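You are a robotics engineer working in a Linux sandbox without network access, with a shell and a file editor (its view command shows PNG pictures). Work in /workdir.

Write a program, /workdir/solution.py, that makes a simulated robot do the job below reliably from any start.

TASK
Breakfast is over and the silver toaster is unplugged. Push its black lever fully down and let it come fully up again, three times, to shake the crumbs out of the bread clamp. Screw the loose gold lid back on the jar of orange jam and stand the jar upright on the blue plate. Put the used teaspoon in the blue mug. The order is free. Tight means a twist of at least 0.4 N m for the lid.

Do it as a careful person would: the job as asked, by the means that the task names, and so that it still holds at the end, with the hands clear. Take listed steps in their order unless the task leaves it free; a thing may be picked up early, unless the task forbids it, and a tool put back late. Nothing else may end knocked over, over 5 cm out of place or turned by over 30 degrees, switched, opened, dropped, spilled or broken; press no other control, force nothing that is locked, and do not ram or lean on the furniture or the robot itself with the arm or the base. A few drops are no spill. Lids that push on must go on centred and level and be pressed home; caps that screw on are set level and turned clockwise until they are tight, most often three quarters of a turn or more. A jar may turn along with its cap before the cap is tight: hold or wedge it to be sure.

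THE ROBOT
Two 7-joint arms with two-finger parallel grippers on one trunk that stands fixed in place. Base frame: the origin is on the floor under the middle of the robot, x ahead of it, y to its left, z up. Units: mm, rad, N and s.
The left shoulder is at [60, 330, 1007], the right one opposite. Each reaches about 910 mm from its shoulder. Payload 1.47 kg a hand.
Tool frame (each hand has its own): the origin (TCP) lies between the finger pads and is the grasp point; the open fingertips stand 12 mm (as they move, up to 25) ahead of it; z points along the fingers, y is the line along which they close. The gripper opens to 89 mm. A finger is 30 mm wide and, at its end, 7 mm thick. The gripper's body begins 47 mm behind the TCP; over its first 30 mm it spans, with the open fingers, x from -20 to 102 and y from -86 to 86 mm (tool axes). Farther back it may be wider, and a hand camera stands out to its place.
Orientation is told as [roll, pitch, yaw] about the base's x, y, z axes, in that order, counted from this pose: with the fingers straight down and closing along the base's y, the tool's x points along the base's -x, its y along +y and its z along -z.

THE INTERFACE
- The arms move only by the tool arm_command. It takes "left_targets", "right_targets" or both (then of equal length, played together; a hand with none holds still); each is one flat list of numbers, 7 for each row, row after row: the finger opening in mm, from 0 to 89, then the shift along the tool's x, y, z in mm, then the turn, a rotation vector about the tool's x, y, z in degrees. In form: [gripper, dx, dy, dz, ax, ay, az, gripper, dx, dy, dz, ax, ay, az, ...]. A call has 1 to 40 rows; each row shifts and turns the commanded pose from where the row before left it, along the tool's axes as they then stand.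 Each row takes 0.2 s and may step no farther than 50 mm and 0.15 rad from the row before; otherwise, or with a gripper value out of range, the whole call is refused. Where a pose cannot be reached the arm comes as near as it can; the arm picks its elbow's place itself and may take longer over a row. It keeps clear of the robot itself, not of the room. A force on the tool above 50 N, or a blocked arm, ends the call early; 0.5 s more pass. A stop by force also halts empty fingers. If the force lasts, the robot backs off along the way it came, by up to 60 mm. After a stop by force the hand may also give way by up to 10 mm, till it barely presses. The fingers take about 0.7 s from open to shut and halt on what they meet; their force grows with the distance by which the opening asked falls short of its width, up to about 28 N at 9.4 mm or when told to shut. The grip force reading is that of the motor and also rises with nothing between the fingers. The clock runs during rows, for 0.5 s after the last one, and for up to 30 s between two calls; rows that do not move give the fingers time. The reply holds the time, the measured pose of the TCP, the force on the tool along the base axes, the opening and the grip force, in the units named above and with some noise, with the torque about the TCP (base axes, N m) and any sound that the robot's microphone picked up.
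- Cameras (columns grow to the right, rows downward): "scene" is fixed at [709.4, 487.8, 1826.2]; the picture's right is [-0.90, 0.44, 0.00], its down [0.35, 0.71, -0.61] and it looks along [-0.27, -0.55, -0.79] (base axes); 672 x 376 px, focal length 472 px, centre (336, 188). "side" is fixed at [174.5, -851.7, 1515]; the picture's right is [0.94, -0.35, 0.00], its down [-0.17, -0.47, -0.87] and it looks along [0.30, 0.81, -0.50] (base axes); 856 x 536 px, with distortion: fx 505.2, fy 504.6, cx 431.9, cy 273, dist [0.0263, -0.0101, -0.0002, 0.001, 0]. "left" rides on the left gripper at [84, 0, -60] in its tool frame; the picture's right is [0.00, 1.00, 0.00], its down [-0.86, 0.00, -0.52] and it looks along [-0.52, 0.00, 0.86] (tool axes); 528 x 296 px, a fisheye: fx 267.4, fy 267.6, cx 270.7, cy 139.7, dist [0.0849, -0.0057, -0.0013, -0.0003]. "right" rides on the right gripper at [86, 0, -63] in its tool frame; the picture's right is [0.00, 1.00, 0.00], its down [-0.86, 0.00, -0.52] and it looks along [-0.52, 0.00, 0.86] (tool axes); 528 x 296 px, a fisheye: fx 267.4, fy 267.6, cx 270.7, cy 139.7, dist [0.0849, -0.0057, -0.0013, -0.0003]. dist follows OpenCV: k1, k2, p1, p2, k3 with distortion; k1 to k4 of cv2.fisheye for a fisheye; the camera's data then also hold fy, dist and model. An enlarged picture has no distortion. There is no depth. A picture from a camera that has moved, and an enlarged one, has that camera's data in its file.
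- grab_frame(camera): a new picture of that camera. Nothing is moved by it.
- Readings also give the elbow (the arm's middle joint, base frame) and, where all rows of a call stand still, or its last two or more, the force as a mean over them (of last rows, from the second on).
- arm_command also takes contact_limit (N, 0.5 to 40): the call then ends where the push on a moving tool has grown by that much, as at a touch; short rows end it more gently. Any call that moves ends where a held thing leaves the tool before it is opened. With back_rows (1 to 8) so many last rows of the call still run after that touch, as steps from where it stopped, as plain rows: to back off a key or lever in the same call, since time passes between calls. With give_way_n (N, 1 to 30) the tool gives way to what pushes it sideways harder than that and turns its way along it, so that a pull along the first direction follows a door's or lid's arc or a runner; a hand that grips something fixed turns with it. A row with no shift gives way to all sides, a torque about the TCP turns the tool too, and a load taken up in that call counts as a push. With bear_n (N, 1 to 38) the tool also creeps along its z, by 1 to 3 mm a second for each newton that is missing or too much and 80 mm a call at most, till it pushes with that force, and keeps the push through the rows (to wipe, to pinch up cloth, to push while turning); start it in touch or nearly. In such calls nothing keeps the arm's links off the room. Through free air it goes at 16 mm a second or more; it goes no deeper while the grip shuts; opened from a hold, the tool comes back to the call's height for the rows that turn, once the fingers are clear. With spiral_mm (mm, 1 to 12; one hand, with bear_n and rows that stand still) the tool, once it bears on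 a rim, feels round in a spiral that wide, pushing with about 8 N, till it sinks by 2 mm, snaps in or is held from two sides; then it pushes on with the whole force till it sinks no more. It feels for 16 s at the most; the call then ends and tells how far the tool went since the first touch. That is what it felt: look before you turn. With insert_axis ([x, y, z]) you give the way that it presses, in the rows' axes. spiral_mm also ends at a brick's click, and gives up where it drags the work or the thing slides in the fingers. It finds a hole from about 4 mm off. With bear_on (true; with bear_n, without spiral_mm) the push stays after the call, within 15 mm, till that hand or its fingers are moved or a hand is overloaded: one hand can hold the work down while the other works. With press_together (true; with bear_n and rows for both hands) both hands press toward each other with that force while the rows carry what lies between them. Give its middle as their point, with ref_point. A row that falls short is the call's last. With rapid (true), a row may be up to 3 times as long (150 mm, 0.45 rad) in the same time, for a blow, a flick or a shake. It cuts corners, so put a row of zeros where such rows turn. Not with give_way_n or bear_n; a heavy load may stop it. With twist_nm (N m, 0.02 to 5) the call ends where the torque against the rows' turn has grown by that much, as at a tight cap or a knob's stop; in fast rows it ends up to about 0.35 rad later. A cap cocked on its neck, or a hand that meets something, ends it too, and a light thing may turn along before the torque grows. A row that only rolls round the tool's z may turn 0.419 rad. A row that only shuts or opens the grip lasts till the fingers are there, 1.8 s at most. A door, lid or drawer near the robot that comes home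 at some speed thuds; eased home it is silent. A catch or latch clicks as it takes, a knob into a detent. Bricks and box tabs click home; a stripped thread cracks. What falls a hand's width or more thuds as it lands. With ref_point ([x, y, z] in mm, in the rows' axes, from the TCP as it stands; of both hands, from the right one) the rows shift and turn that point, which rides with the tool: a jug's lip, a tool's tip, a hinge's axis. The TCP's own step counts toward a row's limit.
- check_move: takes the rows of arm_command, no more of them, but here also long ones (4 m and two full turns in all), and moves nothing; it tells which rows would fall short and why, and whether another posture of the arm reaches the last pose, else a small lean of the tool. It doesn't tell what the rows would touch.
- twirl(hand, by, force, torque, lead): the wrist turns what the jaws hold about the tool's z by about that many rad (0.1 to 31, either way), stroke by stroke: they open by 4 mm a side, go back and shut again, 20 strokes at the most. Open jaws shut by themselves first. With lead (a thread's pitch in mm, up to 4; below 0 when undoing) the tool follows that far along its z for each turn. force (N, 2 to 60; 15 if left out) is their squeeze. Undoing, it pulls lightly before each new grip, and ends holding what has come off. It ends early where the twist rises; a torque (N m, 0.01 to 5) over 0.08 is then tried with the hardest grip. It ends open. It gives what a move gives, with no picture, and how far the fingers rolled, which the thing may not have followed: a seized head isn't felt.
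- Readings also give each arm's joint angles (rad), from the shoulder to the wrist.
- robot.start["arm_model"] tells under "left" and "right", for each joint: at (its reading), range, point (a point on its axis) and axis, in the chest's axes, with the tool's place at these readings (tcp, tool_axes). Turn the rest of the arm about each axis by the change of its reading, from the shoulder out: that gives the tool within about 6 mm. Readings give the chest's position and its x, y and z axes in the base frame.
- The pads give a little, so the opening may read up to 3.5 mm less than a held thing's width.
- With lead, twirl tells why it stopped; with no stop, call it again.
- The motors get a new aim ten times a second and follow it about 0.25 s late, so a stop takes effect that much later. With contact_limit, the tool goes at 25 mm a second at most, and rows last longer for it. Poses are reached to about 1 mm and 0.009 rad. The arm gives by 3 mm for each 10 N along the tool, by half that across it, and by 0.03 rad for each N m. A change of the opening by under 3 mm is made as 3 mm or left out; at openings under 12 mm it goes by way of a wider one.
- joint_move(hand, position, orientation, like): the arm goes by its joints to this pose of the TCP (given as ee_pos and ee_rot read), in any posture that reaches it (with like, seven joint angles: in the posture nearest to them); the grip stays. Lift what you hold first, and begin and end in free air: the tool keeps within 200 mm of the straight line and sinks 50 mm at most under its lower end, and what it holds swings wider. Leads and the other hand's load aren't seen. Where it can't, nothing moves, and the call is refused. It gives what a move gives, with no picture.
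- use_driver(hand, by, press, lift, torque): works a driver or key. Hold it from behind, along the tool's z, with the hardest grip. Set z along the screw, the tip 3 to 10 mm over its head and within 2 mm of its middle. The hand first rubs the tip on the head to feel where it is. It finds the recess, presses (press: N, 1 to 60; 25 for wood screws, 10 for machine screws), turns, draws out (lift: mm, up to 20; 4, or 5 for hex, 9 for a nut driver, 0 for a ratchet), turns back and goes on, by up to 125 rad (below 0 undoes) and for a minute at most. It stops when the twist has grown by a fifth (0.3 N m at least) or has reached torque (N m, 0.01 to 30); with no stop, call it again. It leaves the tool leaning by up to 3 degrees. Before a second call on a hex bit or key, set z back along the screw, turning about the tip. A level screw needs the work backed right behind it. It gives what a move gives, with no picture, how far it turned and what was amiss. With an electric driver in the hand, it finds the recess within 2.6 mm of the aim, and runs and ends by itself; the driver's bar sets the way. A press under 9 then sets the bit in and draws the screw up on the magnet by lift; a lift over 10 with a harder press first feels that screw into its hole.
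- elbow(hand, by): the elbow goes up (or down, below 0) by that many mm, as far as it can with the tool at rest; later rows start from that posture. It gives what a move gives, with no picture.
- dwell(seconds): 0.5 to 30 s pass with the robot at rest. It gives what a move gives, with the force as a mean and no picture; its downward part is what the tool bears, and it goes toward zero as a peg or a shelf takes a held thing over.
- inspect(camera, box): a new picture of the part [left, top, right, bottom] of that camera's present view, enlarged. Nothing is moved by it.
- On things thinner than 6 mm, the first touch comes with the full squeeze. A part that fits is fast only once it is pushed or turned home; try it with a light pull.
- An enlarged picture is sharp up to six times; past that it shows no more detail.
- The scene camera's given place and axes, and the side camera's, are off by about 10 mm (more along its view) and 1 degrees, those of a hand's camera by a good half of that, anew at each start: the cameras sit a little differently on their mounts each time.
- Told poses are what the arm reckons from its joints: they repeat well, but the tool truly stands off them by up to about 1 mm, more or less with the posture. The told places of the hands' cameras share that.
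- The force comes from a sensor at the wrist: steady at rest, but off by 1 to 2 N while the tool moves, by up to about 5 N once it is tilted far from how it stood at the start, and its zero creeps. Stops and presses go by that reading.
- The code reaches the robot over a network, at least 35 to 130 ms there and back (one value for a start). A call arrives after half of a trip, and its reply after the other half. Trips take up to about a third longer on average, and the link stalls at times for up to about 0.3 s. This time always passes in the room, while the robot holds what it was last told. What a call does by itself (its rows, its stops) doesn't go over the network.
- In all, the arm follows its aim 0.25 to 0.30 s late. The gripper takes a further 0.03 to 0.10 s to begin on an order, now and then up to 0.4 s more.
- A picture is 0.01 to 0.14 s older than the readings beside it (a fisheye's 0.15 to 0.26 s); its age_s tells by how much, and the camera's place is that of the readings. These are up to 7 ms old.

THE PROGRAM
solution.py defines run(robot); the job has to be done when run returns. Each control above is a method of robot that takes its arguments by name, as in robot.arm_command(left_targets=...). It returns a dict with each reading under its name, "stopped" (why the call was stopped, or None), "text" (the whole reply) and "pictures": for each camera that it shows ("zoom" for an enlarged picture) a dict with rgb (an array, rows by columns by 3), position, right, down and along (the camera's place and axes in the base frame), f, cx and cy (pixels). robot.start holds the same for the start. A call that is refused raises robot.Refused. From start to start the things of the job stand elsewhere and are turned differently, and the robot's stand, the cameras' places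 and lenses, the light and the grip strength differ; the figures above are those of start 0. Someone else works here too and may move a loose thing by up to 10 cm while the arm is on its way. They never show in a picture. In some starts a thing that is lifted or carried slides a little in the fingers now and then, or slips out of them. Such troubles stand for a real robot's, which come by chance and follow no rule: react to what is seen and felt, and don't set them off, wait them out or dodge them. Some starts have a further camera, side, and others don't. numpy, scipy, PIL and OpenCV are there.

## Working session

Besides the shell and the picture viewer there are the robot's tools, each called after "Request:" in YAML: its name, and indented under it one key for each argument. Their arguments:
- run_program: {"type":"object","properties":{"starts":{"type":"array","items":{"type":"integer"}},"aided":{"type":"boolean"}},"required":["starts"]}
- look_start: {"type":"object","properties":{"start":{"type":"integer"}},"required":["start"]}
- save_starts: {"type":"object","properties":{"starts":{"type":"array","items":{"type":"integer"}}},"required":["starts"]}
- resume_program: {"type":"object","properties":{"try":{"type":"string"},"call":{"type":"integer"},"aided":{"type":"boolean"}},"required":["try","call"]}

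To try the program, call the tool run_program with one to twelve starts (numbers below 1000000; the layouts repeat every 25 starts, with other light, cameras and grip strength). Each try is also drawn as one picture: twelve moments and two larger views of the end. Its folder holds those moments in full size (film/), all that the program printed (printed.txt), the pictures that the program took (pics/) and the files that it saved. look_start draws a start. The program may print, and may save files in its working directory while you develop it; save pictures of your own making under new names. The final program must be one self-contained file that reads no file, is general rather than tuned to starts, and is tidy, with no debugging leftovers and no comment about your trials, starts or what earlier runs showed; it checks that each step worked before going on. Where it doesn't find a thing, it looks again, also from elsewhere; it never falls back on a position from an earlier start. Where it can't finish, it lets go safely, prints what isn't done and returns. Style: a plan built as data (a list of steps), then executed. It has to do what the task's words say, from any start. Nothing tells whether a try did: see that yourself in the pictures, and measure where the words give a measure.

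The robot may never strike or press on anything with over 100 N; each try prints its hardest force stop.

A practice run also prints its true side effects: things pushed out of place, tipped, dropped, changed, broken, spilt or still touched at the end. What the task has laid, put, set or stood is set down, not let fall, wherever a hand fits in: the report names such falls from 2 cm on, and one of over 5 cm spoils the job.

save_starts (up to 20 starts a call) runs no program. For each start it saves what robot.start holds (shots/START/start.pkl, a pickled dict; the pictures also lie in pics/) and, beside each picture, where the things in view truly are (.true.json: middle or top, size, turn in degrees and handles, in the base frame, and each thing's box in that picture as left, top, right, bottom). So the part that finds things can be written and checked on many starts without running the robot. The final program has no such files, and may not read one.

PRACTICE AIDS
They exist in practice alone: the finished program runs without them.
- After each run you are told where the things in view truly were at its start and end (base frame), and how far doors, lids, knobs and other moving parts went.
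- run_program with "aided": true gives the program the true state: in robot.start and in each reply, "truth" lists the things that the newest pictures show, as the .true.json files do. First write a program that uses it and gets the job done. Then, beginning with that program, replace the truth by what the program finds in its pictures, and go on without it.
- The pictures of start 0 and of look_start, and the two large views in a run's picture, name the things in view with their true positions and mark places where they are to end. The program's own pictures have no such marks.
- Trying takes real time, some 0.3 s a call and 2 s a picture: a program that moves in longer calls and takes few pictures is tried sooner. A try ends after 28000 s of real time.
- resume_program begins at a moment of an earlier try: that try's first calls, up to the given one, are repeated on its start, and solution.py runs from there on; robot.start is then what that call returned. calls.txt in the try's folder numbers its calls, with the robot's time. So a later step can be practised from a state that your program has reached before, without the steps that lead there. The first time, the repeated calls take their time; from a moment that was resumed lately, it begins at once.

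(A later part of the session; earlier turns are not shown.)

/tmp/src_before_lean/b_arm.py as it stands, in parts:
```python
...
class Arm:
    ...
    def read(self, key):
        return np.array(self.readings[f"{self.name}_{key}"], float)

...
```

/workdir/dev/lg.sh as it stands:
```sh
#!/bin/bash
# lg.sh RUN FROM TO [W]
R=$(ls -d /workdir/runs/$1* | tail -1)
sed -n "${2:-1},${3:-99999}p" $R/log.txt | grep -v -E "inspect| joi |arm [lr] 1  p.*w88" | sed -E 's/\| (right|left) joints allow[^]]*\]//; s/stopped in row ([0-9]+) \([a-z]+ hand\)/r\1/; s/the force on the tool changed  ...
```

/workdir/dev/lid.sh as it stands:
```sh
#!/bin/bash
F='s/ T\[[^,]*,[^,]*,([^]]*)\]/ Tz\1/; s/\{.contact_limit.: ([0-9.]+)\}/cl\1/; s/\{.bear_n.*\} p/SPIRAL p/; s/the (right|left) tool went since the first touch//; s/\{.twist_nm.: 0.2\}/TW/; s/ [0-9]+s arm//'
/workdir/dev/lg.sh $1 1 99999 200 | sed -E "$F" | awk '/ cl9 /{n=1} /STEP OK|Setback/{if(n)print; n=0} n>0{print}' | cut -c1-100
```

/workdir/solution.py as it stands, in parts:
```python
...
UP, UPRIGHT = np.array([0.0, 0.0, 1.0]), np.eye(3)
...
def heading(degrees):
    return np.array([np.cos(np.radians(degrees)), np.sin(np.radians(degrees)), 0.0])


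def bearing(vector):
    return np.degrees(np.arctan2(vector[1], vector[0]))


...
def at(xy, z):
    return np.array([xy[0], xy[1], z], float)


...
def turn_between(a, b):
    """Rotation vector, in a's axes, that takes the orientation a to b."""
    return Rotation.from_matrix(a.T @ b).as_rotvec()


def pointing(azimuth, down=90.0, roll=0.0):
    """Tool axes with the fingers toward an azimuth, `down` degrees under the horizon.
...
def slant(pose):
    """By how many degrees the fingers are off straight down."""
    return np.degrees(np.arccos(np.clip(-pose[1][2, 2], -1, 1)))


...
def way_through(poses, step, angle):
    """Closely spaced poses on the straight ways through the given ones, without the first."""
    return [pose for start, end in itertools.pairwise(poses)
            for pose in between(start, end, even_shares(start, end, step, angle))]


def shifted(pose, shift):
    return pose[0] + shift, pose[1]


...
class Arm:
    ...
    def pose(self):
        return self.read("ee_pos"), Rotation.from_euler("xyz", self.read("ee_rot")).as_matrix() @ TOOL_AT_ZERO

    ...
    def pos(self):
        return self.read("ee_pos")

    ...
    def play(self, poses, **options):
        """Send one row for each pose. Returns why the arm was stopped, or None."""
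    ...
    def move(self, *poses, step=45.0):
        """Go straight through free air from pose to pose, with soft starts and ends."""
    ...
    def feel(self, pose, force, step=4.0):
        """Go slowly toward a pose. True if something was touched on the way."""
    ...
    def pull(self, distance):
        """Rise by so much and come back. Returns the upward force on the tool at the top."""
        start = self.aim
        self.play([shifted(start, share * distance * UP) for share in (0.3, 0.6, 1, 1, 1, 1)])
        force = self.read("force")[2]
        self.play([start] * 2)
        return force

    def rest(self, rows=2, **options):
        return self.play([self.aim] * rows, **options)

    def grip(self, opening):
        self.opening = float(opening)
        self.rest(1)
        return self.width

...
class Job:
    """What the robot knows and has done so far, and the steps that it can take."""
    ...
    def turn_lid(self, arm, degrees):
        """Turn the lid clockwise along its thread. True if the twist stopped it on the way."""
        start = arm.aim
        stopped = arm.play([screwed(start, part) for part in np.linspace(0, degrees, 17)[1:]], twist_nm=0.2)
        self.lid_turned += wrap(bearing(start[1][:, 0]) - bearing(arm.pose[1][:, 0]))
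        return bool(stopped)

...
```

```bash
cd /workdir; dev/lid.sh 043_start157 | head -50; dev/lg.sh 043_start157 1 99999 170 | grep -E "==|Setback" | head -120
```

```text
#71 r 17 cl9 p[631.6,-139.1,1038.4] F[-0.4,0.2,-0.1] Tz0.0 w60.5 STOP r13: touch
#72 r 5 SPIRAL p[628.2,-137.6,1033.4] F[1.2,-5.9,8.2] Tz0.0 w60.5   : [-3.8,1.4,-4.0]
#73 r 1  p[628.6,-137.9,1033.4] F[3.4,-2.6,4.2] Tz0.0 w60.5  
#74 r 1  p[628.7,-137.9,1033.5] F[2.5,-1.4,3.1] Tz-0.01 w60.5  
#75 r 1  p[629.3,-137.9,1033.6] F[0.4,-0.7,2.8] Tz-0.01 w60.5  
#76 r 1  p[629.4,-137.9,1033.7] F[0.8,-0.2,1.2] Tz-0.01 w60.5  
#77 r 2  p[629.8,-137.9,1033.7] F[-1.5,-0.4,4.9] Tz-0.01 w60.5  
#78 r 16 TW p[629.9,-137.9,1033.7] F[0.8,0.6,4.4] Tz0.03 w60.5  
#79 r 6  p[630.0,-138.1,1039.5] F[0.9,0.4,0.0] Tz0.02 w60.5  
#80 r 2  p[630.1,-138.1,1033.4] F[1.5,0.3,3.8] Tz0.01 w60.5  
#81 r 11  p[629.7,-138.0,1040.6] F[-0.1,0.0,0.2] Tz-0.01 w60.5  
#82 r 11 cl9 p[629.9,-137.9,1033.2] F[-0.2,-0.1,0.8] Tz0.0 w60.5 STOP r9: touch
#83 r 2  p[629.9,-138.1,1033.6] F[-0.3,-0.4,5.2] Tz-0.01 w60.5  
#84 r 16 TW p[630.3,-137.8,1033.6] F[1.6,0.2,5.6] Tz0.02 w60.5  
#85 r 6  p[630.2,-138.1,1038.5] F[0.2,0.4,0.1] Tz0.01 w60.5  
#86 r 2  p[630.3,-137.5,1033.6] F[0.7,-0.2,5.4] Tz0.02 w60.5  
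#87 r 11  p[629.6,-137.9,1039.8] F[-0.1,0.3,0.0] Tz0.01 w60.5  
#88 r 10 cl9 p[629.8,-137.6,1033.2] F[0.2,0.0,1.0] Tz0.01 w60.5 STOP r9: touch
#89 r 2  p[630.1,-137.8,1033.2] F[-0.8,-0.1,4.0] Tz-0.01 w60.5  
#90 r 16 TW p[630.2,-137.6,1033.2] F[0.9,1.2,4.1] Tz0.03 w60.5  
#91 r 6  p[630.1,-138.2,1038.2] F[-0.3,0.6,0.3] Tz0.01 w60.5  
#92 r 2  p[630.2,-137.8,1033.1] F[0.6,-0.1,3.6] Tz0.02 w60.5  
#93 r 11  p[629.4,-137.9,1039.2] F[-0.1,0.1,-0.1] Tz0.01 w60.5  
Setback: the lid does not catch the jar's thread
#172 r 17 cl9 p[631.4,-140.5,1039.6] F[-0.7,-0.4,0.4] Tz0.01 w60.5 STOP r13: touch
#173 r 5 SPIRAL p[630.4,-136.1,1033.1] F[-0.3,0.2,0.2] Tz0.02 w60.5 STOP r5: it sank and bears again
#174 r 2  p[630.5,-136.4,1033.1] F[-1.4,-0.2,4.2] Tz-0.02 w60.5  
#175 r 16 TW p[631.1,-135.8,1032.5] F[1.0,0.5,4.2] Tz0.06 w60.5  
#176 r 6  p[631.0,-136.5,1035.5] F[1.2,0.0,-8.6] Tz0.07 w60.5  
#177 r 2  p[631.4,-135.6,1032.5] F[0.6,1.3,3.0] Tz0.06 w60.5  
#178 r 1  p[630.9,-136.7,1029.2] F[-0.4,0.0,0.1] Tz0.01 w72.5  
#179 r 8  p[630.8,-136.3,1031.8] F[-0.4,-0.3,0.0] Tz0.01 w72.5  
#180 r 2  p[630.7,-136.3,1031.6] F[-0.6,-0.1,-0.2] Tz0.01 w72.5  
#181 r 1  p[630.8,-136.2,1031.8] F[-0.5,0.1,0.6] Tz0.01 w61.1  
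#182 r 16 TW p[631.8,-136.3,1030.9] F[2.7,0.3,1.8] Tz0.04 w61.1  
#183 r 1  p[630.3,-136.0,1030.0] F[-0.8,0.1,0.1] Tz0.01 w72.5  
#184 r 16  p[630.9,-136.1,1029.5] F[-0.5,-0.1,0.0] Tz0.0 w72.5  
#185 r 2  p[630.9,-136.0,1029.5] F[-0.4,-0.2,0.1] Tz0.0 w72.5  
#186 r 1  p[630.7,-136.3,1029.7] F[-0.7,-0.1,0.2] Tz0.0 w61.1  
#187 r 16 TW p[631.8,-136.4,1028.9] F[3.2,0.0,1.8] Tz0.06 w61.1  
#188 r 1  p[632.0,-136.4,1028.8] F[-0.5,0.3,0.3] Tz0.01 w71.9  
#189 r 16  p[630.8,-136.6,1027.9] F[-0.6,0.1,0.1] Tz0.0 w71.9  
#190 r 2  p[630.8,-136.4,1027.8] F[-0.7,-0.1,0.0] Tz0.01 w71.9  
#191 r 1  p[630.7,-136.5,1027.9] F[-0.9,-0.2,0.4] Tz0.01 w60.8  
#192 r 16 TW p[631.6,-136.5,1027.3] F[-0.6,0.3,0.3] Tz-0.28 w60.8 STOP r12: the torque grew by the a
#193 r 1  p[631.6,-136.5,1027.2] F[-0.9,-0.4,0.0] Tz0.0 w71.9  
#194 r 10  p[630.4,-135.9,1028.6] F[-0.8,-0.2,0.1] Tz0.01 w71.9  
#195 r 2  p[630.4,-136.0,1028.8] F[-0.6,-0.2,0.0] Tz0.02 w71.9  
#196 r 1  p[630.2,-136.1,1029.0] F[-1.5,-0.7,1.1] Tz0.0 w60.8  
#197 r 3  p[630.0,-136.3,1029.0] F[0.3,-0.2,0.1] Tz0.17 w60.8  
== SURVEY level 915.9 bowl 123 handle 12 lean None true [-2.73,3.29,-0.92]
==     plate [466.1,256.8,915.9] err [0.1,0.8]
==     mug [577.4,-366.0,915.9] err [-1.6,1.0]
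==     lever [762.6,69.6,1077.9] err [0.6,-0.4]
==     spoon [445.2,-304.6,915.9] err [-0.8,0.4]
==     jar [628.3,-138.0,915.9] err [-2.7,-0.0]
==     lid [500.1,20.3,915.9] err [0.1,0.3]
== SURVEY level 914.5 bowl 123 handle 12 lean None true [-2.73,3.29,-0.92]
==     plate [466.8,256.9,914.5] err [0.8,0.9]
==     mug [577.4,-366.2,914.5] err [-1.6,0.8]
==     lever [763.0,69.6,1076.5] err [1.0,-0.4]
==     spoon [445.4,-304.5,914.5] err [-0.6,0.5]
==     jar [628.9,-137.7,914.5] err [-2.1,0.3]
==     lid [500.3,20.0,914.5] err [0.3,0.0]
== STEP screw the lid on the jar
== near lid [498.8,21.1,914.5] err [-1.2,1.1]
== near lid [498.8,20.7,914.5] err [-1.2,0.7]
== inplace lid 0.82
== near jar [630.4,-138.5,914.5] err [-0.6,-0.5]
== near jar [630.8,-139.3,914.5] err [-0.2,-1.3]
== inplace jar 0.55
Setback: the lid does not catch the jar's thread
== SURVEY level 914.5 bowl 123 handle 18 lean None true [-2.71,3.29,-0.92]
==     plate [466.7,256.9,914.5] err [0.7,0.9]
==     mug [576.8,-366.5,914.5] err [-2.2,0.5]
==     lever [761.6,69.4,1076.5] err [-0.4,-0.6]
==     spoon [445.1,-304.7,914.5] err [-0.9,0.3]
==     jar [628.1,-138.2,914.5] err [-2.9,0.8]
==     lid [501.2,19.6,914.5] err [0.2,0.6]
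== STEP screw the lid on the jar
== near lid [499.7,19.6,914.5] err [-1.3,0.6]
== near lid [499.4,19.6,914.5] err [-1.6,0.6]
== inplace lid 0.83
== near jar [630.4,-140.0,914.5] err [-0.6,-1.0]
== near jar [631.3,-140.6,914.5] err [0.3,-1.6]
== inplace jar 0.55
== STEP OK
== SURVEY level 914.5 bowl 123 handle 18 lean None true [0.0,0.0,1.02]
==     plate [466.5,256.9,914.5] err [0.5,0.9]
==     mug [577.0,-366.3,914.5] err [-2.0,0.7]
==     lever [763.4,69.4,1076.5] err [1.4,-0.6]
==     spoon [444.9,-304.0,914.5] err [-1.1,1.0]
==     jar [629.9,-136.5,914.5] err [-2.1,0.5]
==     lid [629.9,-136.5,1006.5] err [-2.1,0.5]
== STEP stand the jar on the blue plate
== near lid [629.9,-137.2,1006.5] err [-2.1,-0.2]
== near lid [629.9,-137.5,1006.5] err [-2.1,-0.5]
== inplace lid 0.83
== inplace plate 0.49
== STEP OK
== SURVEY level 914.5 bowl 123 handle 18 lean None true [0.0,0.0,1.0]
==     plate [466.6,256.8,914.5] err [0.6,0.8]
==     mug [577.4,-366.4,914.5] err [-1.6,0.6]
==     lever [761.4,69.4,1076.5] err [-0.6,-0.6]
==     spoon [445.0,-304.3,914.5] err [-1.0,0.7]
==     lid [467.7,260.9,1012.5] err [-0.3,1.9]
==     jar [467.7,260.9,920.5] err [-0.3,1.9]
== STEP push the toaster's lever down three times
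== near lever [762.4,70.8,1076.5] err [0.4,0.8]
== near lever [763.2,71.2,1076.5] err [1.2,1.2]
== near lever [762.8,71.2,1076.5] err [0.8,1.2]
== near lever [762.8,71.6,1076.5] err [0.8,1.6]
== STEP OK
== SURVEY level 914.5 bowl 123 handle 18 lean None true [0.0,0.0,1.0]
==     plate [466.4,257.1,914.5] err [0.4,1.1]
==     mug [578.0,-366.5,914.5] err [-1.0,0.5]
==     lever [761.6,69.4,1076.5] err [-0.4,-0.6]
==     spoon [445.3,-304.9,914.5] err [-0.7,0.1]
==     lid [467.5,260.9,1012.5] err [-0.5,1.9]
==     jar [467.5,260.9,920.5] err [-0.5,1.9]
== STEP put the teaspoon in the blue mug
== near spoon [444.5,-305.4,914.5] err [-1.5,-0.4]
== near spoon [444.9,-305.1,914.5] err [-1.1,-0.1]
Setback: the hand touched something on its way to the spoon
== SURVEY level 914.5 bowl 124 handle 12 lean [0.17,0.06,0.98] true [0.0,0.0,1.0]
==     plate [466.5,256.4,914.5] err [0.5,0.4]
==     mug [577.3,-366.0,914.5] err [-1.7,1.0]
==     lever [761.0,69.4,1076.5] err [-1.0,-0.6]
==     spoon [466.9,-370.7,914.5] err [-1.1,0.3]
==     jar [451.6,254.3,920.6] err [-16.4,-4.7]
==     lid [467.3,259.5,1011.1] err [-0.7,0.5]
== STEP lay the teaspoon where a hand can take it
== near spoon [466.9,-370.7,914.5] err [-1.1,0.3]
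== near spoon [467.2,-370.4,914.5] err [-0.8,0.6]
== STEP OK
== SURVEY level 914.5 bowl 122 handle 18 lean None true [0.0,0.0,1.0]
==     plate [467.1,256.1,914.5] err [1.1,0.1]
==     mug [577.8,-366.2,914.5] err [-1.2,0.8]
==     lever [761.4,69.4,1076.5] err [-0.6,-0.6]
==     spoon [439.9,-215.3,914.5] err [-0.1,0.7]
==     jar [467.5,260.2,920.5] err [-0.5,1.2]
==     lid [467.5,260.2,1012.5] err [-0.5,1.2]
== STEP put the teaspoon in the blue mug
== near spoon [438.8,-216.0,914.5] err [-1.2,0.0]
== near spoon [438.5,-216.2,914.5] err [-1.5,-0.2]
== inplace mug 0.68
== inplace mug 0.6
== STEP OK
== SURVEY level 914.5 bowl 0 handle 18 lean None true [0.0,0.0,1.0]
==     plate [466.8,256.3,914.5] err [0.8,0.3]
==     mug [577.5,-366.4,914.5] err [-1.5,0.6]
==     lever [761.0,69.6,1076.5] err [-1.0,-0.4]
==     jar [468.0,260.5,920.5] err [0.0,1.5]
==     lid [468.0,260.5,1012.5] err [0.0,1.5]
```

```bash
cd /workdir; ls runs | tail -150 | tr '\n' ' '; cat > dev/t_thread.py <<'EOF'
import re,glob,sys
import numpy as np
rows=[]
for f in sorted(glob.glob('/workdir/runs/*/log.txt')):
    n=int(f.split('/')[-2][:3])
    if n<int(sys.argv[1]): continue
    L=open(f).read().split('\n')
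    level=None
    for i,l in enumerate(L):
        m=re.match(r'== SURVEY level ([\d.]+)',l)
        if m: level=float(m[1])
        if "{'contact_limit': 9}" in l and level:
            seat=level+117
            def P(l):
                p=eval(re.search(r' p(\[[^]]*\])',l)[1]);F=eval(re.search(r' F(\[[^]]*\])',l)[1]);T=eval(re.search(r' T(\[[^]]*\])',l)[1]);return np.array(p),np.array(F),np.array(T)
            p0=P(l)[0]; j=i+1; sp=''
            if 'spiral' in L[j]:
                sp='sank' if 'it sank' in L[j] else 'timeout'
            while 'twist_nm' not in L[j]: j+=1
            pb,Fb,Tb=P(L[j-1]); pt,Ft,Tt=P(L[j]); jam=re.search(r'row (\d+)',L[j])
            pulled=P(L[j+1])[1][2] if ' 6 ' in L[j+1][:22] else None
            print(f.split('/')[-2],f'first {p0[2]-seat:5.1f} {sp:8} moved {np.hypot(*(pb-p0)[:2]):4.1f} before z {pb[2]-seat:4.1f} F {Fb} after z {pt[2]-seat:4.1f} F {Ft} Tz {Tt[2]} jam {jam[1] if jam else "-"} pull {pulled}', 'OK' if pulled is not None and pulled<-3 else 'FAIL')
EOF
python dev/t_thread.py 20
```

```text
003_start0 004_start0 005_start0 006_start0 007_start0 008_start0 009_start3 010_start0 010_start1 010_start2 010_start29 010_start30 010_start31 010_start32 010_start33 010_start34 010_start35 010_start36 010_start37 011_start1 012_start0 013_start0 013_start1 014_start0 014_start1 014_start2 014_start3 015_start4 015_start5 015_start6 015_start7 015_start8 015_start9 016_start10 016_start11 016_start12 016_start13 016_start14 016_start15 016_start16 016_start17 017_start14 017_start15 017_start17 017_start18 017_start19 017_start20 017_start21 017_start22 017_start23 017_start24 018_start42 018_start43 018_start46 019_start50 019_start52 019_start53 019_start54 019_start57 020_start50 020_start52 020_start53 020_start54 020_start57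 021_start54 021_start57 021_start60 021_start61 021_start82 022_start63 022_start67 022_start68 022_start72 022_start74 022_start77 023_start63 024_start63 025_start63 026_start17 026_start23 026_start55 026_start63 026_start69 026_start88 026_start97 026_start99 027_start63 028_start63 029_start55 030_start55 031_start25 031_start26 031_start27 031_start28 031_start38 031_start39 032_start100 032_start101 032_start102 032_start103 032_start104 032_start105 033_start100 034_start100 035_start101 036_start104 037_start103 038_start102 039_start105 040_start100 041_start100 042_start115 042_start122 042_start125 042_start127 042_start139 043_start153 043_start155 043_start156 043_start157 043_start163 043_start167 043_start168 043_start170 020_start50 first  10.5 sank     moved  1.2 before z  2.5 F [0.8 0.  0.7] after z  2.1 F [-0.6 -0.9 -0.2] Tz 0.05 jam - pull -9.1 OK
020_start52 first   3.5 sank     moved  1.7 before z -3.7 F [ 1.1 -0.2  0.6] after z -4.2 F [-1.1 -0.2 -0.4] Tz 0.06 jam - pull -8.8 OK
020_start52 first  -1.3          moved  0.0 before z -1.3 F [-0.3 -0.2  0.9] after z -1.6 F [-1.5 -0.2  1.1] Tz 0.02 jam - pull -8.7 OK
020_start53 first   8.8 timeout  moved  3.6 before z -1.8 F [-1.   0.   0.5] after z -2.0 F [-4.3 -0.4  1. ] Tz 0.09 jam - pull -8.1 OK
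020_start53 first  -1.8          moved  0.0 before z -1.8 F [-1.   0.   0.5] after z -2.0 F [-4.3 -0.4  1. ] Tz 0.09 jam - pull -8.1 OK
020_start54 first  13.8 sank     moved  2.1 before z  6.4 F [ 0.  -0.2  1.3] after z  5.9 F [0.3 0.  0.1] Tz 0.05 jam - pull -8.7 OK
020_start57 first   2.7 timeout  moved  3.2 before z  1.4 F [-1.1  1.1  0.7] after z  1.3 F [-1.9 -0.1  0.3] Tz 0.01 jam - pull -0.1 FAIL
020_start57 first   7.6 sank     moved  2.6 before z  1.8 F [-0.3  0.6  1.3] after z  1.9 F [-4.9 -0.7  1.1] Tz 0.03 jam - pull -0.5 FAIL
020_start57 first   1.4          moved  0.0 before z  1.4 F [-0.8  0.2  0.7] after z  1.5 F [-3.4 -0.1  0.1] Tz 0.03 jam - pull -0.5 FAIL
020_start57 first   8.3 timeout  moved  4.0 before z  2.4 F [ 1.7 -0.3  0.8] after z  2.3 F [ 2.4 -1.2  2. ] Tz -0.01 jam - pull 0.1 FAIL
020_start57 first   2.2          moved  0.0 before z  2.2 F [ 0.7 -0.3  0.8] after z  2.5 F [0.8 0.9 0.1] Tz -0.01 jam - pull 0.1 FAIL
020_start57 first   1.0          moved  0.0 before z  1.0 F [ 0.5  0.3 -1.3] after z  0.5 F [ 2.4  0.8 -3. ] Tz 0.03 jam - pull -9.5 OK
021_start54 first  13.4 sank     moved  4.3 before z  5.2 F [-0.5 -0.2  4.7] after z  4.9 F [-1.7 -1.8  5. ] Tz 0.07 jam - pull -9.2 OK
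021_start57 first   3.5 timeout  moved  2.1 before z  3.2 F [-1.9 -1.8  5.9] after z  2.8 F [-1.6 -1.3  5.1] Tz 0.04 jam - pull -7.7 OK
021_start60 first   8.6 sank     moved  3.5 before z  0.5 F [-1.1 -0.3  5.4] after z  0.0 F [-0.3  0.3  4.2] Tz 0.04 jam - pull -8.5 OK
021_start61 first   1.3          moved  0.3 before z  1.3 F [-1.4  1.   6. ] after z  0.8 F [ 0.1 -0.2  5.1] Tz 0.07 jam - pull -8.3 OK
021_start82 first   8.0 timeout  moved  3.4 before z  5.8 F [ 0.5 -1.2  3.6] after z  5.7 F [ 3.  -0.2  3.8] Tz 0.02 jam - pull 0.0 FAIL
021_start82 first   5.5 timeout  moved  2.6 before z  3.7 F [-1.6 -1.5  4.5] after z  3.0 F [-0.4 -2.4  4.6] Tz 0.05 jam - pull -5.8 OK
022_start67 first   8.4 sank     moved  1.9 before z  0.7 F [-1.7 -1.7  5.1] after z  0.3 F [0.7 1.8 4.1] Tz 0.06 jam - pull -9.2 OK
022_start68 first   8.7 sank     moved  4.4 before z  3.4 F [-1.6 -0.7  5.3] after z  3.8 F [-1.2 -0.3  0.9] Tz 0.03 jam 7 pull None FAIL
022_start68 first   3.6 timeout  moved  3.0 before z  3.2 F [-0.8 -1.6  4. ] after z  4.4 F [-1.2 -0.5  1.4] Tz 0.02 jam 15 pull None FAIL
022_start68 first   3.3 timeout  moved  6.9 before z -0.7 F [-3.  -1.8  5.6] after z -1.3 F [-3.5 -2.4  4.9] Tz 0.05 jam - pull -9.4 OK
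022_start72 first   8.9 sank     moved  5.5 before z  1.2 F [-2.1 -1.   3.3] after z  0.7 F [-1.2 -1.3  4.2] Tz 0.05 jam - pull -8.5 OK
022_start74 first   6.3 timeout  moved  3.9 before z  1.6 F [ 0.3 -1.   4.1] after z  1.2 F [ 0.1 -1.2  4.3] Tz 0.07 jam - pull -7.2 OK
022_start77 first   8.9 sank     moved  2.3 before z  1.5 F [-1.8 -0.4  4.5] after z  1.0 F [-1.3 -0.3  4.3] Tz 0.04 jam - pull -8.3 OK
026_start17 first   1.3          moved  0.4 before z  1.3 F [2.1 2.  5.2] after z  0.9 F [-1.2 -0.2  6. ] Tz 0.06 jam - pull -8.8 OK
026_start23 first   7.4 sank     moved  3.1 before z  1.2 F [-1.9 -1.   4.7] after z  0.9 F [-3.7 -3.5  5.5] Tz 0.07 jam - pull -9.5 OK
026_start55 first   1.5          moved  0.3 before z  1.5 F [-1.  -1.7  5.1] after z  1.0 F [-0.6 -1.4  5.2] Tz 0.06 jam - pull -10.1 OK
026_start63 first   4.5 timeout  moved  4.1 before z  0.6 F [0.7 2.2 3.7] after z  0.3 F [-0.5  1.7  3.7] Tz 0.04 jam - pull -6.6 OK
026_start69 first   8.5 sank     moved  3.4 before z  1.5 F [-0.7 -0.6  4.9] after z  1.1 F [-0.3 -0.5  3.5] Tz 0.06 jam - pull -8.2 OK
026_start88 first   1.7          moved  0.8 before z  1.7 F [-0.1  0.   5.1] after z  1.3 F [-1.6 -2.3  4.1] Tz 0.07 jam - pull -9.3 OK
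026_start97 first   1.5          moved  0.0 before z  1.5 F [ 0.5 -0.2  4.3] after z  0.9 F [-0.6 -0.2  4.5] Tz 0.02 jam - pull -7.9 OK
026_start99 first   8.0 sank     moved  2.8 before z  1.0 F [-0.7 -0.4  3.9] after z  0.6 F [-1.2 -0.6  4.4] Tz 0.06 jam - pull -7.7 OK
032_start100 first   1.7          moved  0.5 before z  1.8 F [-0.8 -0.8  5.9] after z  1.2 F [-0.3 -1.3  5.3] Tz 0.05 jam - pull -8.4 OK
032_start101 first   8.4 sank     moved  3.0 before z  1.4 F [-1.2  1.4  4.8] after z  0.9 F [-2.9  2.6  5.9] Tz 0.06 jam - pull -9.5 OK
032_start102 first   8.6 sank     moved  1.5 before z  0.9 F [-1.2 -0.6  5.3] after z  0.4 F [-2.5 -1.4  4.6] Tz 0.06 jam - pull -7.6 OK
032_start103 first  -4.5          moved  0.0 before z -4.5 F [-0.8  0.2  5.4] after z -4.9 F [ 0.8 -0.4  4.7] Tz 0.07 jam - pull -8.1 OK
032_start104 first   4.8 timeout  moved  1.4 before z  1.4 F [-1.4  0.7  2.6] after z  1.0 F [0.4 0.9 3.8] Tz 0.07 jam - pull -8.1 OK
032_start105 first   1.1          moved  0.6 before z  1.2 F [-2.2  0.6  5.4] after z  0.7 F [-3.  -1.5  4.8] Tz 0.02 jam - pull -9.0 OK
043_start153 first   5.5 timeout  moved  2.8 before z  0.9 F [-0.4  2.5  6.1] after z  0.6 F [-0.1  1.9  4.9] Tz 0.06 jam - pull -8.6 OK
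043_start155 first   8.3 timeout  moved  3.0 before z  1.7 F [-0.1 -0.6  4.1] after z  1.2 F [ 0.  -1.4  3.9] Tz 0.05 jam - pull -6.9 OK
043_start156 first   9.1 sank     moved  3.8 before z  1.4 F [-0.2 -0.3  4.1] after z  0.9 F [-0.6  0.   4. ] Tz 0.04 jam - pull -9.5 OK
043_start157 first   6.9 timeout  moved  2.2 before z  2.2 F [-1.5 -0.4  4.9] after z  2.2 F [0.8 0.6 4.4] Tz 0.03 jam - pull 0.0 FAIL
043_start157 first   1.7          moved  0.2 before z  2.1 F [-0.3 -0.4  5.2] after z  2.1 F [1.6 0.2 5.6] Tz 0.02 jam - pull 0.1 FAIL
043_start157 first   1.7          moved  0.4 before z  1.7 F [-0.8 -0.1  4. ] after z  1.7 F [0.9 1.2 4.1] Tz 0.03 jam - pull 0.3 FAIL
043_start157 first   8.1 sank     moved  4.2 before z  1.6 F [-1.4 -0.2  4.2] after z  1.0 F [1.  0.5 4.2] Tz 0.06 jam - pull -8.6 OK
043_start163 first   1.9          moved  0.4 before z  2.0 F [0.2 0.2 4.5] after z  1.3 F [0.3 1.1 4.8] Tz 0.05 jam - pull -9.9 OK
043_start167 first   8.3 sank     moved  2.0 before z  1.0 F [-1.5 -0.9  5.1] after z  0.6 F [-3.5 -2.3  5.9] Tz 0.06 jam - pull -9.0 OK
043_start168 first   8.7 timeout  moved  5.7 before z  3.0 F [-3.4  0.4  9.3] after z  3.0 F [-2.3  0.5  1.8] Tz -0.01 jam 3 pull None FAIL
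043_start168 first   1.9          moved  0.6 before z  1.8 F [-4.1 -1.6 13.3] after z  1.6 F [-5.3 -3.   6.2] Tz 0.08 jam - pull -0.4 FAIL
043_start168 first   2.1          moved  0.4 before z  1.9 F [-2.8 -2.   5.2] after z  2.1 F [-1.5 -0.5  1.4] Tz 0.0 jam 3 pull None FAIL
043_start168 first   8.6 sank     moved  3.4 before z  1.4 F [-1.4 -1.3  6.3] after z  1.6 F [-2.6 -4.9  7.2] Tz 0.13 jam - pull -0.3 FAIL
043_start168 first   1.5          moved  0.2 before z  1.1 F [ 0.3 -1.   6.1] after z  0.8 F [-3.3 -2.2  5.2] Tz 0.02 jam - pull -0.2 FAIL
043_start168 first   1.2          moved  0.1 before z  0.9 F [ 0.3 -0.4  4.1] after z  1.7 F [-0.8 -0.5  0.9] Tz -0.01 jam 6 pull -0.1 FAIL
043_start168 first   9.1 sank     moved  4.9 before z  1.0 F [-0.7 -1.1  4.6] after z  0.7 F [-0.6  0.8  4.6] Tz 0.05 jam - pull -9.4 OK
043_start170 first   7.6 timeout  moved  2.9 before z  1.4 F [-0.7  0.6  3.9] after z  1.4 F [1.  1.6 3.7] Tz 0.02 jam - pull -0.6 FAIL
043_start170 first   7.9 sank     moved  3.4 before z  0.2 F [-1.1 -0.9  3.6] after z -0.3 F [-2.6 -1.7  4.1] Tz 0.06 jam - pull -8.9 OK
```

```bash
cd /workdir; dev/lg.sh 043_start157 1 99999 190 | awk '/STEP put the teaspoon/{n++} n==1{print}' | head -14
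```

```text
== STEP put the teaspoon in the blue mug
#379 719s arm r 1  p[299.9,-430.1,1279.8] F[-1.0,0.6,-0.3] T[-0.07,-0.14,0.01] w34.1  
#381 722s arm r 5  p[475.4,-350.9,1051.0] F[-1.5,0.2,0.1] T[-0.02,-0.24,-0.04] w34.1  
#382 723s arm r 1  p[475.3,-350.8,1050.9] F[-1.4,0.3,-0.4] T[-0.03,-0.2,-0.03] w34.1  
== near spoon [444.5,-305.4,914.5] err [-1.5,-0.4]
#384 726s arm r 14 {'contact_limit': 4} p[466.3,-339.6,998.0] F[-1.3,0.4,-0.4] T[-0.04,-0.17,-0.03] w34.1  
#385 727s arm r 1  p[466.3,-339.8,998.3] F[-1.4,0.6,-0.2] T[-0.07,-0.19,-0.01] w34.1  
== near spoon [444.9,-305.1,914.5] err [-1.1,-0.1]
#387 731s arm r 14 {'contact_limit': 4} p[459.3,-327.9,948.4] F[-1.3,0.5,0.2] T[-0.05,-0.11,-0.03] w34.1 STOP r14: touch
Setback: the hand touched something on its way to the spoon
#389 733s arm r 2  p[465.9,-340.8,998.3] F[-1.4,0.3,-0.5] T[-0.02,-0.19,-0.04] w34.1  
#390 734s arm r 2  p[474.3,-352.4,1050.6] F[-1.4,0.0,-0.4] T[0.03,-0.21,-0.05] w34.1  
#391 736s arm r 5  p[473.8,-351.4,1189.2] F[-1.2,-0.2,-0.5] T[0.06,-0.17,-0.04] w34.1  
== SURVEY level 914.5 bowl 124 handle 12 lean [0.17,0.06,0.98] true [0.0,0.0,1.0]
```

```bash
cd /workdir; sed -n 120,135p runs/043_start168/calls.txt | cut -c1-200; cat > dev/exp_thread.py <<'EOF'

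def run(robot):
    from PIL import Image
    for h in ('left', 'right'): robot.start.setdefault('pictures', {}).setdefault(h, {'rgb': np.zeros((296, 528, 3))})
    job = Job(robot)
    holder, arm = job.arms if SCREWER == 'right' else job.arms[::-1]
    arm.opening = 48.0; holder.opening = 58.0
    def snap(tag):
        r = robot.inspect(camera=holder.name, box=[150, 20, 390, 200])
        Image.fromarray(r['pictures']['zoom']['rgb']).save(f'my_{tag}.png')
        print(tag, arm.pos, arm.read('force'), arm.read('ft_torque'), arm.width, np.degrees(turn_between(pointing(bearing(arm.pose[1][:,0])), arm.pose[1])).round(2), [(t['name'], t.get('centre')) for t in r.get('truth', []) if 'lid' in t['name'] or 'jar' in t['name']])
    snap('a')
    arm.grip(72); arm.rest(2)
    snap('b')
    arm.move((at(arm.aim[0], SEAT), pointing(bearing(arm.pose[1][:,0]))))
    arm.grip(48); arm.rest(2)
    snap('c')
    arm.play(way_through([arm.aim, shifted(arm.aim, -2 * UP)], 2, 0.09))
    print('jam', job.turn_lid(arm, 40), arm.pos, arm.read('force'), arm.read('ft_torque'))
    snap('d')
    print('pull', arm.pull(9))
EOF
cat src/*.py > solution.py; echo "SCREWER='right'; SEAT=1031.6" >> solution.py; cat dev/exp_thread.py >> solution.py
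```

```text
120 250.9 s arm_command
121 251.0 s inspect
122 252.3 s arm_command
123 253.8 s arm_command
124 254.6 s arm_command
125 257.7 s arm_command
126 275.0 s arm_command
127 275.9 s arm_command
128 276.9 s arm_command
129 278.1 s arm_command
130 279.6 s arm_command
131 281.9 s arm_command
132 283.0 s arm_command
133 288.5 s arm_command
134 290.4 s arm_command
135 291.4 s arm_command
```

Request:
resume_program:
  try: "043_start168"
  call: 137
  aided: true

```text
start 168: the program ran to its end; ended at 312 s after 13 calls; force stops 0; side effects: jam jar is still touched; jam jar/cap is still touched; picture: runs/044_start168/film.png
truly, at the start (base frame, mm): toaster lever middle [881.0, 120.0, 1041.0], slid to -0.0 (shut 0.0, open 76.0); apricot jam jar middle [802.0, -115.0, 966.0], turned -13.0 degrees; side plate top [516.0, 269.0, 921.0], turned -92.0 degrees; teaspoon middle [435.0, -170.0, 922.0], turned -172.0 degrees; mug blue top [711.0, 7.0, 922.0], turned 119.0 degrees; lid middle [500.0, 70.0, 922.0], turned -90.0 degrees; side plate middle [516.0, 269.0, 925.0], turned -92.0 degrees
truly, at the end (base frame, mm): toaster lever middle [881.0, 120.0, 1041.0], slid to -0.0 (shut 0.0, open 76.0); apricot jam jar middle [442.0, -43.0, 967.0], turned 6.0 degrees; side plate top [516.0, 269.0, 921.0], turned -92.0 degrees; teaspoon middle [435.0, -170.0, 922.0], turned -172.0 degrees; mug blue top [711.0, 7.0, 922.0], turned 119.0 degrees; lid middle [444.0, -42.0, 1024.0], turned -78.0 degrees; mug middle [702.0, 23.0, 962.0], turned 119.0 degrees; side plate middle [516.0, 269.0, 925.0], turned -92.0 degrees; toaster browning dial middle [772.0, 90.0, 953.0], turned to 100.0 degrees (shut 0.0, open 250.0); toaster cancel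 button middle [775.0, 150.0, 953.0], slid to -0.0 (shut 0.0, open 2.0); toaster plug middle [881.0, -101.0, 927.0], turned -94.0 degrees
truly, parts that move: toaster lever slides from 0 (shut) to 76 (open) mm: -0 at the start, -0 to -0 on the way, -0 at the end; third tripod leg turns from 0 (shut) to 52 (open) degrees: 2.7 at the start, 2.7 to 2.7 on the way, 2.7 at the end; second tripod leg turns from 0 (shut) to 52 (open) degrees: 2.2 at the start, 2.2 to 2.2 on the way, 2.2 at the end; first tripod leg turns from 0 (shut) to 52 (open) degrees: 7.7 at the start, 7.7 to 7.7 on the way, 7.7 at the end; kettle switch turns from 0 (shut) to 14 (open) degrees: 0 at the start, 0 to 0 on the way, 0 at the end; toaster browning dial turns from 0 (shut) to 250 (open) degrees: 100 at the start, 100 to 100 on the way, 100 at the end; toaster cancel button slides from 0 (shut) to 2 (open) mm: -0 at the start, -0 to -0 on the way, -0 at the end
a [ 443.   -42.1 1033.5] [-0.6 -0.4  1.3] [0.01 0.03 0.01] 61.2 [-0.11 -0.11 -0.  ] [('apricot jam jar', [441.0, -43.0, 966.0]), ('lid', [445.0, -44.0, 1021.0])]
b [ 444.1  -42.  1033.1] [-0.1 -0.2  0. ] [ 0.03 -0.02  0.  ] 72.0 [-0.11 -0.11 -0.  ] [('apricot jam jar', [441.0, -43.0, 966.0]), ('lid', [445.0, -43.0, 1021.0])]
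c [ 444.1  -42.2 1031.1] [-0.2 -0.9  0.3] [0.05 0.04 0.  ] 61.2 [-0.11 -0.11 -0.  ] [('apricot jam jar', [441.0, -43.0, 966.0]), ('lid', [444.0, -43.0, 1022.0])]
jam False [ 443.4  -43.2 1030.5] [-2.7 -4.1  3. ] [-0.08  0.05  0.05]
d [ 443.4  -43.2 1030.5] [-2.7 -4.1  3. ] [-0.08  0.05  0.05] 61.2 [-0.4   0.23  0.  ] [('apricot jam jar', [442.0, -43.0, 967.0]), ('lid', [443.0, -43.0, 1021.0])]
pull -0.5
```

```bash
cd /workdir; python -c "
from PIL import Image
ims=[Image.open(f'runs/044_start168/my_{t}.png') for t in 'abcd']
w,h=ims[0].size; print(w,h)
m=Image.new('RGB',(2*w,2*h))
for i,im in enumerate(ims): m.paste(im,((i%2)*w,(i//2)*h))
m.save('dev/m.png')"
```

```text
528 528
```

View /workdir/dev/m.png

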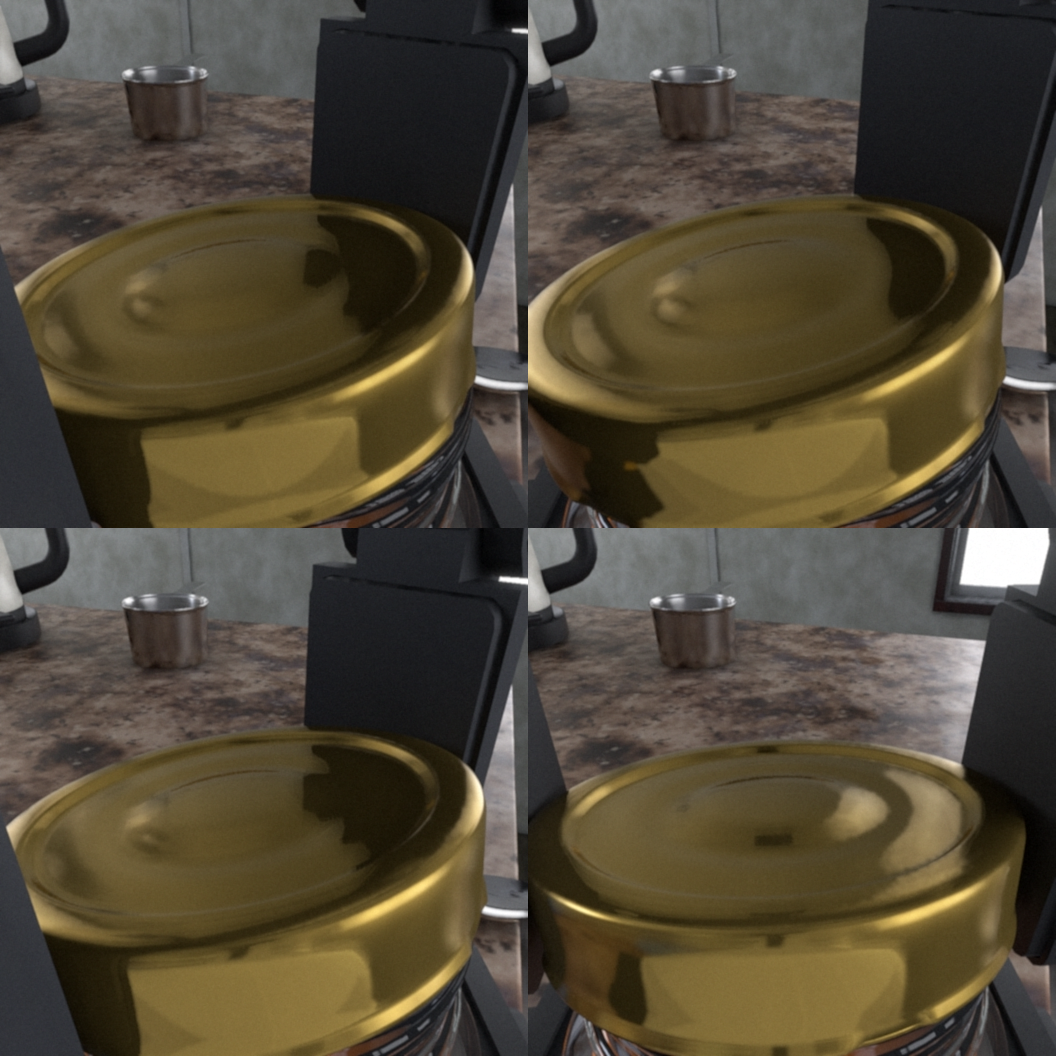

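```bash
cd /workdir; cat > dev/exp_thread.py <<'EOF'

def run(robot):
    from PIL import Image
    for h in ('left', 'right'): robot.start.setdefault('pictures', {}).setdefault(h, {'rgb': np.zeros((296, 528, 3))})
    job = Job(robot)
    arm, holder = sorted(job.arms, key=lambda a: slant(a.pose))
    arm.opening = 48.0; holder.opening = 58.0
    SEAT = holder.pos[2] - 58 + 117
    def snap(tag):
        r = robot.inspect(camera=holder.name, box=[150, 20, 390, 200])
        Image.fromarray(r['pictures']['zoom']['rgb']).save(f'my_{tag}.png')
        print(tag, arm.pos, [(t['name'], t.get('centre')) for t in r.get('truth', []) if 'lid' in t['name'] or 'jar' in t['name']])
    snap('a')
    for i in range(7):
        arm.feel((at(arm.aim[0], SEAT - 12), arm.aim[1]), 2.5, 1.0)
        arm.move(shifted(arm.aim, 1.5 * UP)); arm.rest(4)
        f0, t0 = arm.read('force'), arm.read('ft_torque')
        top = arm.aim
        for d in (2, 2.5, 3, 3.5, 4, 4.5, 5):
            arm.play([shifted(top, -d * UP)] * 4)
            f, t = arm.read('force') - f0, arm.read('ft_torque') - t0
            print(i, d, (arm.pos - [0, 0, SEAT]).round(1), f.round(1), t.round(2), 'contact', (1000 * np.cross(UP, t) / max(f[2], 0.5)).round(0)[:2])
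            if f[2] > 3: break
        if arm.pos[2] < SEAT + 3: break
        side = heading(bearing(np.cross(UP, t)))
        arm.move(top, shifted(top, 1.5 * side))
    snap('b')
    arm.play(way_through([arm.aim, shifted(arm.aim, -1 * UP)], 2, 0.09))
    snap('c')
    print('jam', job.turn_lid(arm, 40), arm.pos, arm.read('force'), arm.read('ft_torque'))
    snap('d')
    print('pull', arm.pull(9))
EOF
cat src/*.py dev/exp_thread.py > solution.py; for r in 043_start157 043_start170 043_start155 043_start153; do dev/lid.sh $r | head -1; done
```

```text
#71 r 17 cl9 p[631.6,-139.1,1038.4] F[-0.4,0.2,-0.1] Tz0.0 w60.5 STOP r13: touch
#124 r 17 cl9 p[602.7,-63.9,1039.4] F[-0.4,-0.8,0.6] Tz-0.01 w60.5 STOP r13: touch
#124 r 17 cl9 p[538.1,-60.8,1039.7] F[0.1,-0.2,0.0] Tz0.0 w60.8 STOP r12: touch
#71 l 17 cl9 p[464.1,134.7,1037.1] F[0.4,0.4,0.0] Tz0.01 w60.0 STOP r14: touch
```

Request:
resume_program:
  try: "043_start168"
  call: 124
  aided: true

```text
start 168: the program ran to its end; ended at 347 s after 69 calls; force stops 0; side effects: jam jar is still touched; jam jar/cap is still touched; picture: runs/045_start168/film.png
truly, at the start (base frame, mm): toaster lever middle [881.0, 120.0, 1041.0], slid to -0.0 (shut 0.0, open 76.0); apricot jam jar middle [802.0, -115.0, 966.0], turned -13.0 degrees; side plate top [516.0, 269.0, 921.0], turned -92.0 degrees; teaspoon middle [435.0, -170.0, 922.0], turned -172.0 degrees; mug blue top [711.0, 7.0, 922.0], turned 119.0 degrees; lid middle [500.0, 70.0, 922.0], turned -90.0 degrees; side plate middle [516.0, 269.0, 925.0], turned -92.0 degrees
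truly, at the end (base frame, mm): toaster lever middle [881.0, 120.0, 1041.0], slid to -0.0 (shut 0.0, open 76.0); apricot jam jar middle [440.0, -45.0, 967.0], turned 7.0 degrees; side plate top [516.0, 269.0, 921.0], turned -92.0 degrees; teaspoon middle [435.0, -170.0, 922.0], turned -172.0 degrees; mug blue top [711.0, 7.0, 922.0], turned 119.0 degrees; lid middle [440.0, -44.0, 1017.0], turned -80.0 degrees; mug middle [702.0, 23.0, 962.0], turned 119.0 degrees; side plate middle [516.0, 269.0, 925.0], turned -92.0 degrees; toaster browning dial middle [772.0, 90.0, 953.0], turned to 100.0 degrees (shut 0.0, open 250.0); toaster cancel button middle [775.0, 150.0, 953.0], slid to -0.0 (shut 0.0, open 2.0); toaster plug middle [881.0, -101.0, 927.0], turned -94.0 degrees
truly, parts that move: toaster lever slides from 0 (shut) to 76 (open) mm: -0 at the start, -0 to -0 on the way, -0 at the end; third tripod leg turns from 0 (shut) to 52 (open) degrees: 2.7 at the start, 2.7 to 2.7 on the way, 2.7 at the end; second tripod leg turns from 0 (shut) to 52 (open) degrees: 2.2 at the start, 2.2 to 2.2 on the way, 2.2 at the end; first tripod leg turns from 0 (shut) to 52 (open) degrees: 7.7 at the start, 7.7 to 7.7 on the way, 7.7 at the end; kettle switch turns from 0 (shut) to 14 (open) degrees: 0 at the start, 0 to 0 on the way, 0 at the end; toaster browning dial turns from 0 (shut) to 250 (open) degrees: 100 at the start, 100 to 100 on the way, 100 at the end; toaster cancel button slides from 0 (shut) to 2 (open) mm: -0 at the start, -0 to -0 on the way, -0 at the end
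[442.2 -48.1   8.8] [0.2 0.4 2.7] [0.03 0.   0.  ] contact [ 0. 11.]
0 3 [442.2 -48.1   8.8] [0.1 0.1 2.6] [0.06 0.   0.01] contact [ 0. 23.]
0 3.5 [442.3 -48.    8.7] [0.1 0.2 4. ] [0.06 0.   0.01] contact [ 0. 15.]
1 2 [441.9 -46.4   8.9] [0.  0.2 2.1] [ 0.08 -0.05  0.  ] contact [24. 38.]
1 2.5 [441.9 -46.4   8.8] [-0.2 -0.1  2.7] [ 0.08 -0.03  0.  ] contact [11. 30.]
1 3 [442.1 -46.3   8.7] [-0.2  0.   3.8] [ 0.08 -0.03  0.01] contact [ 8. 21.]
2 2 [442.8 -44.8   8.7] [0.  0.  0.7] [ 0.04 -0.01  0.  ] contact [14. 57.]
2 2.5 [442.8 -44.8   8.6] [ 0.2 -0.2  2.4] [0.11 0.   0.  ] contact [ 0. 46.]
2 3 [442.8 -44.8   8.5] [ 0.1 -0.2  2.3] [0.1  0.01 0.01] contact [-4. 43.]
2 3.5 [442.9 -44.6   8.4] [ 0.  -0.2  3.8] [0.12 0.03 0.01] contact [-8. 32.]
3 2 [442.2 -43.6   8.3] [0.6 0.3 1.7] [0.03 0.08 0.  ] contact [-47.  18.]
3 2.5 [442.2 -43.5   8.2] [0.4 0.  2.7] [0.05 0.12 0.01] contact [-44.  19.]
3 3 [442.2 -43.5   8.2] [0.4 0.  2.6] [0.06 0.11 0.  ] contact [-42.  23.]
3 3.5 [442.3 -43.4   8. ] [ 0.4 -0.2  3.8] [0.08 0.14 0.01] contact [-37.  21.]
4 2 [441.2 -42.5   7.6] [-0.2  0.   0.6] [ 0.04  0.   -0.01] contact [-0. 67.]
4 2.5 [441.3 -42.5   7.4] [ 0.5 -0.3  2.2] [ 0.09  0.09 -0.01] contact [-41.  41.]
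4 3 [441.2 -42.5   7.3] [0.4 0.3 2.3] [ 0.01  0.08 -0.01] contact [-35.   4.]
4 3.5 [441.2 -42.4   7.3] [ 0.1 -0.2  3. ] [ 0.06  0.05 -0.01] contact [-17.  20.]
4 4 [441.3 -42.4   7.1] [ 0.  -0.4  4.1] [ 0.06  0.09 -0.01] contact [-22.  15.]
5 2 [439.3 -42.1   7.3] [0.  0.3 1.8] [-0.07 -0.03  0.01] contact [ 17. -39.]
5 2.5 [439.3 -42.    7.2] [0.3 0.2 3.2] [-0.1   0.03  0.01] contact [ -9. -31.]
6 2 [439.3 -43.2   1.5] [-0.7 -0.2  0.1] [0.   0.04 0.01] contact [-80.   0.]
6 2.5 [439.3 -43.2   1.5] [-1.  -0.3 -0.3] [0.   0.04 0.01] contact [-80.   0.]
6 3 [439.2 -43.1   1.2] [-1.1  0.5  1.6] [ 0.03 -0.04  0.  ] contact [25. 19.]
6 3.5 [439.1 -43.2   1.2] [-2.1 -1.1  2.1] [ 0.38 -0.16  0.03] contact [ 76. 181.]
6 4 [439.  -43.1   1.2] [-0.6  0.1  2.4] [ 0.11 -0.1  -0.02] contact [42. 46.]
6 4.5 [439.  -43.    1.2] [-2.7 -2.2  4.9] [ 0.36 -0.08  0.01] contact [16. 73.]
b [ 439.   -43.  1033.2] [('apricot jam jar', [440.0, -45.0, 967.0]), ('lid', [440.0, -44.0, 1018.0])]
c [ 439.   -43.3 1033.1] [('apricot jam jar', [440.0, -45.0, 967.0]), ('lid', [440.0, -44.0, 1018.0])]
jam False [ 439.3  -43.4 1032.6] [-0.2 -0.6  3.4] [ 0.18 -0.42  0.05]
d [ 439.3  -43.4 1032.6] [('apricot jam jar', [440.0, -45.0, 967.0]), ('lid', [440.0, -44.0, 1017.0])]
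pull -10.1
```

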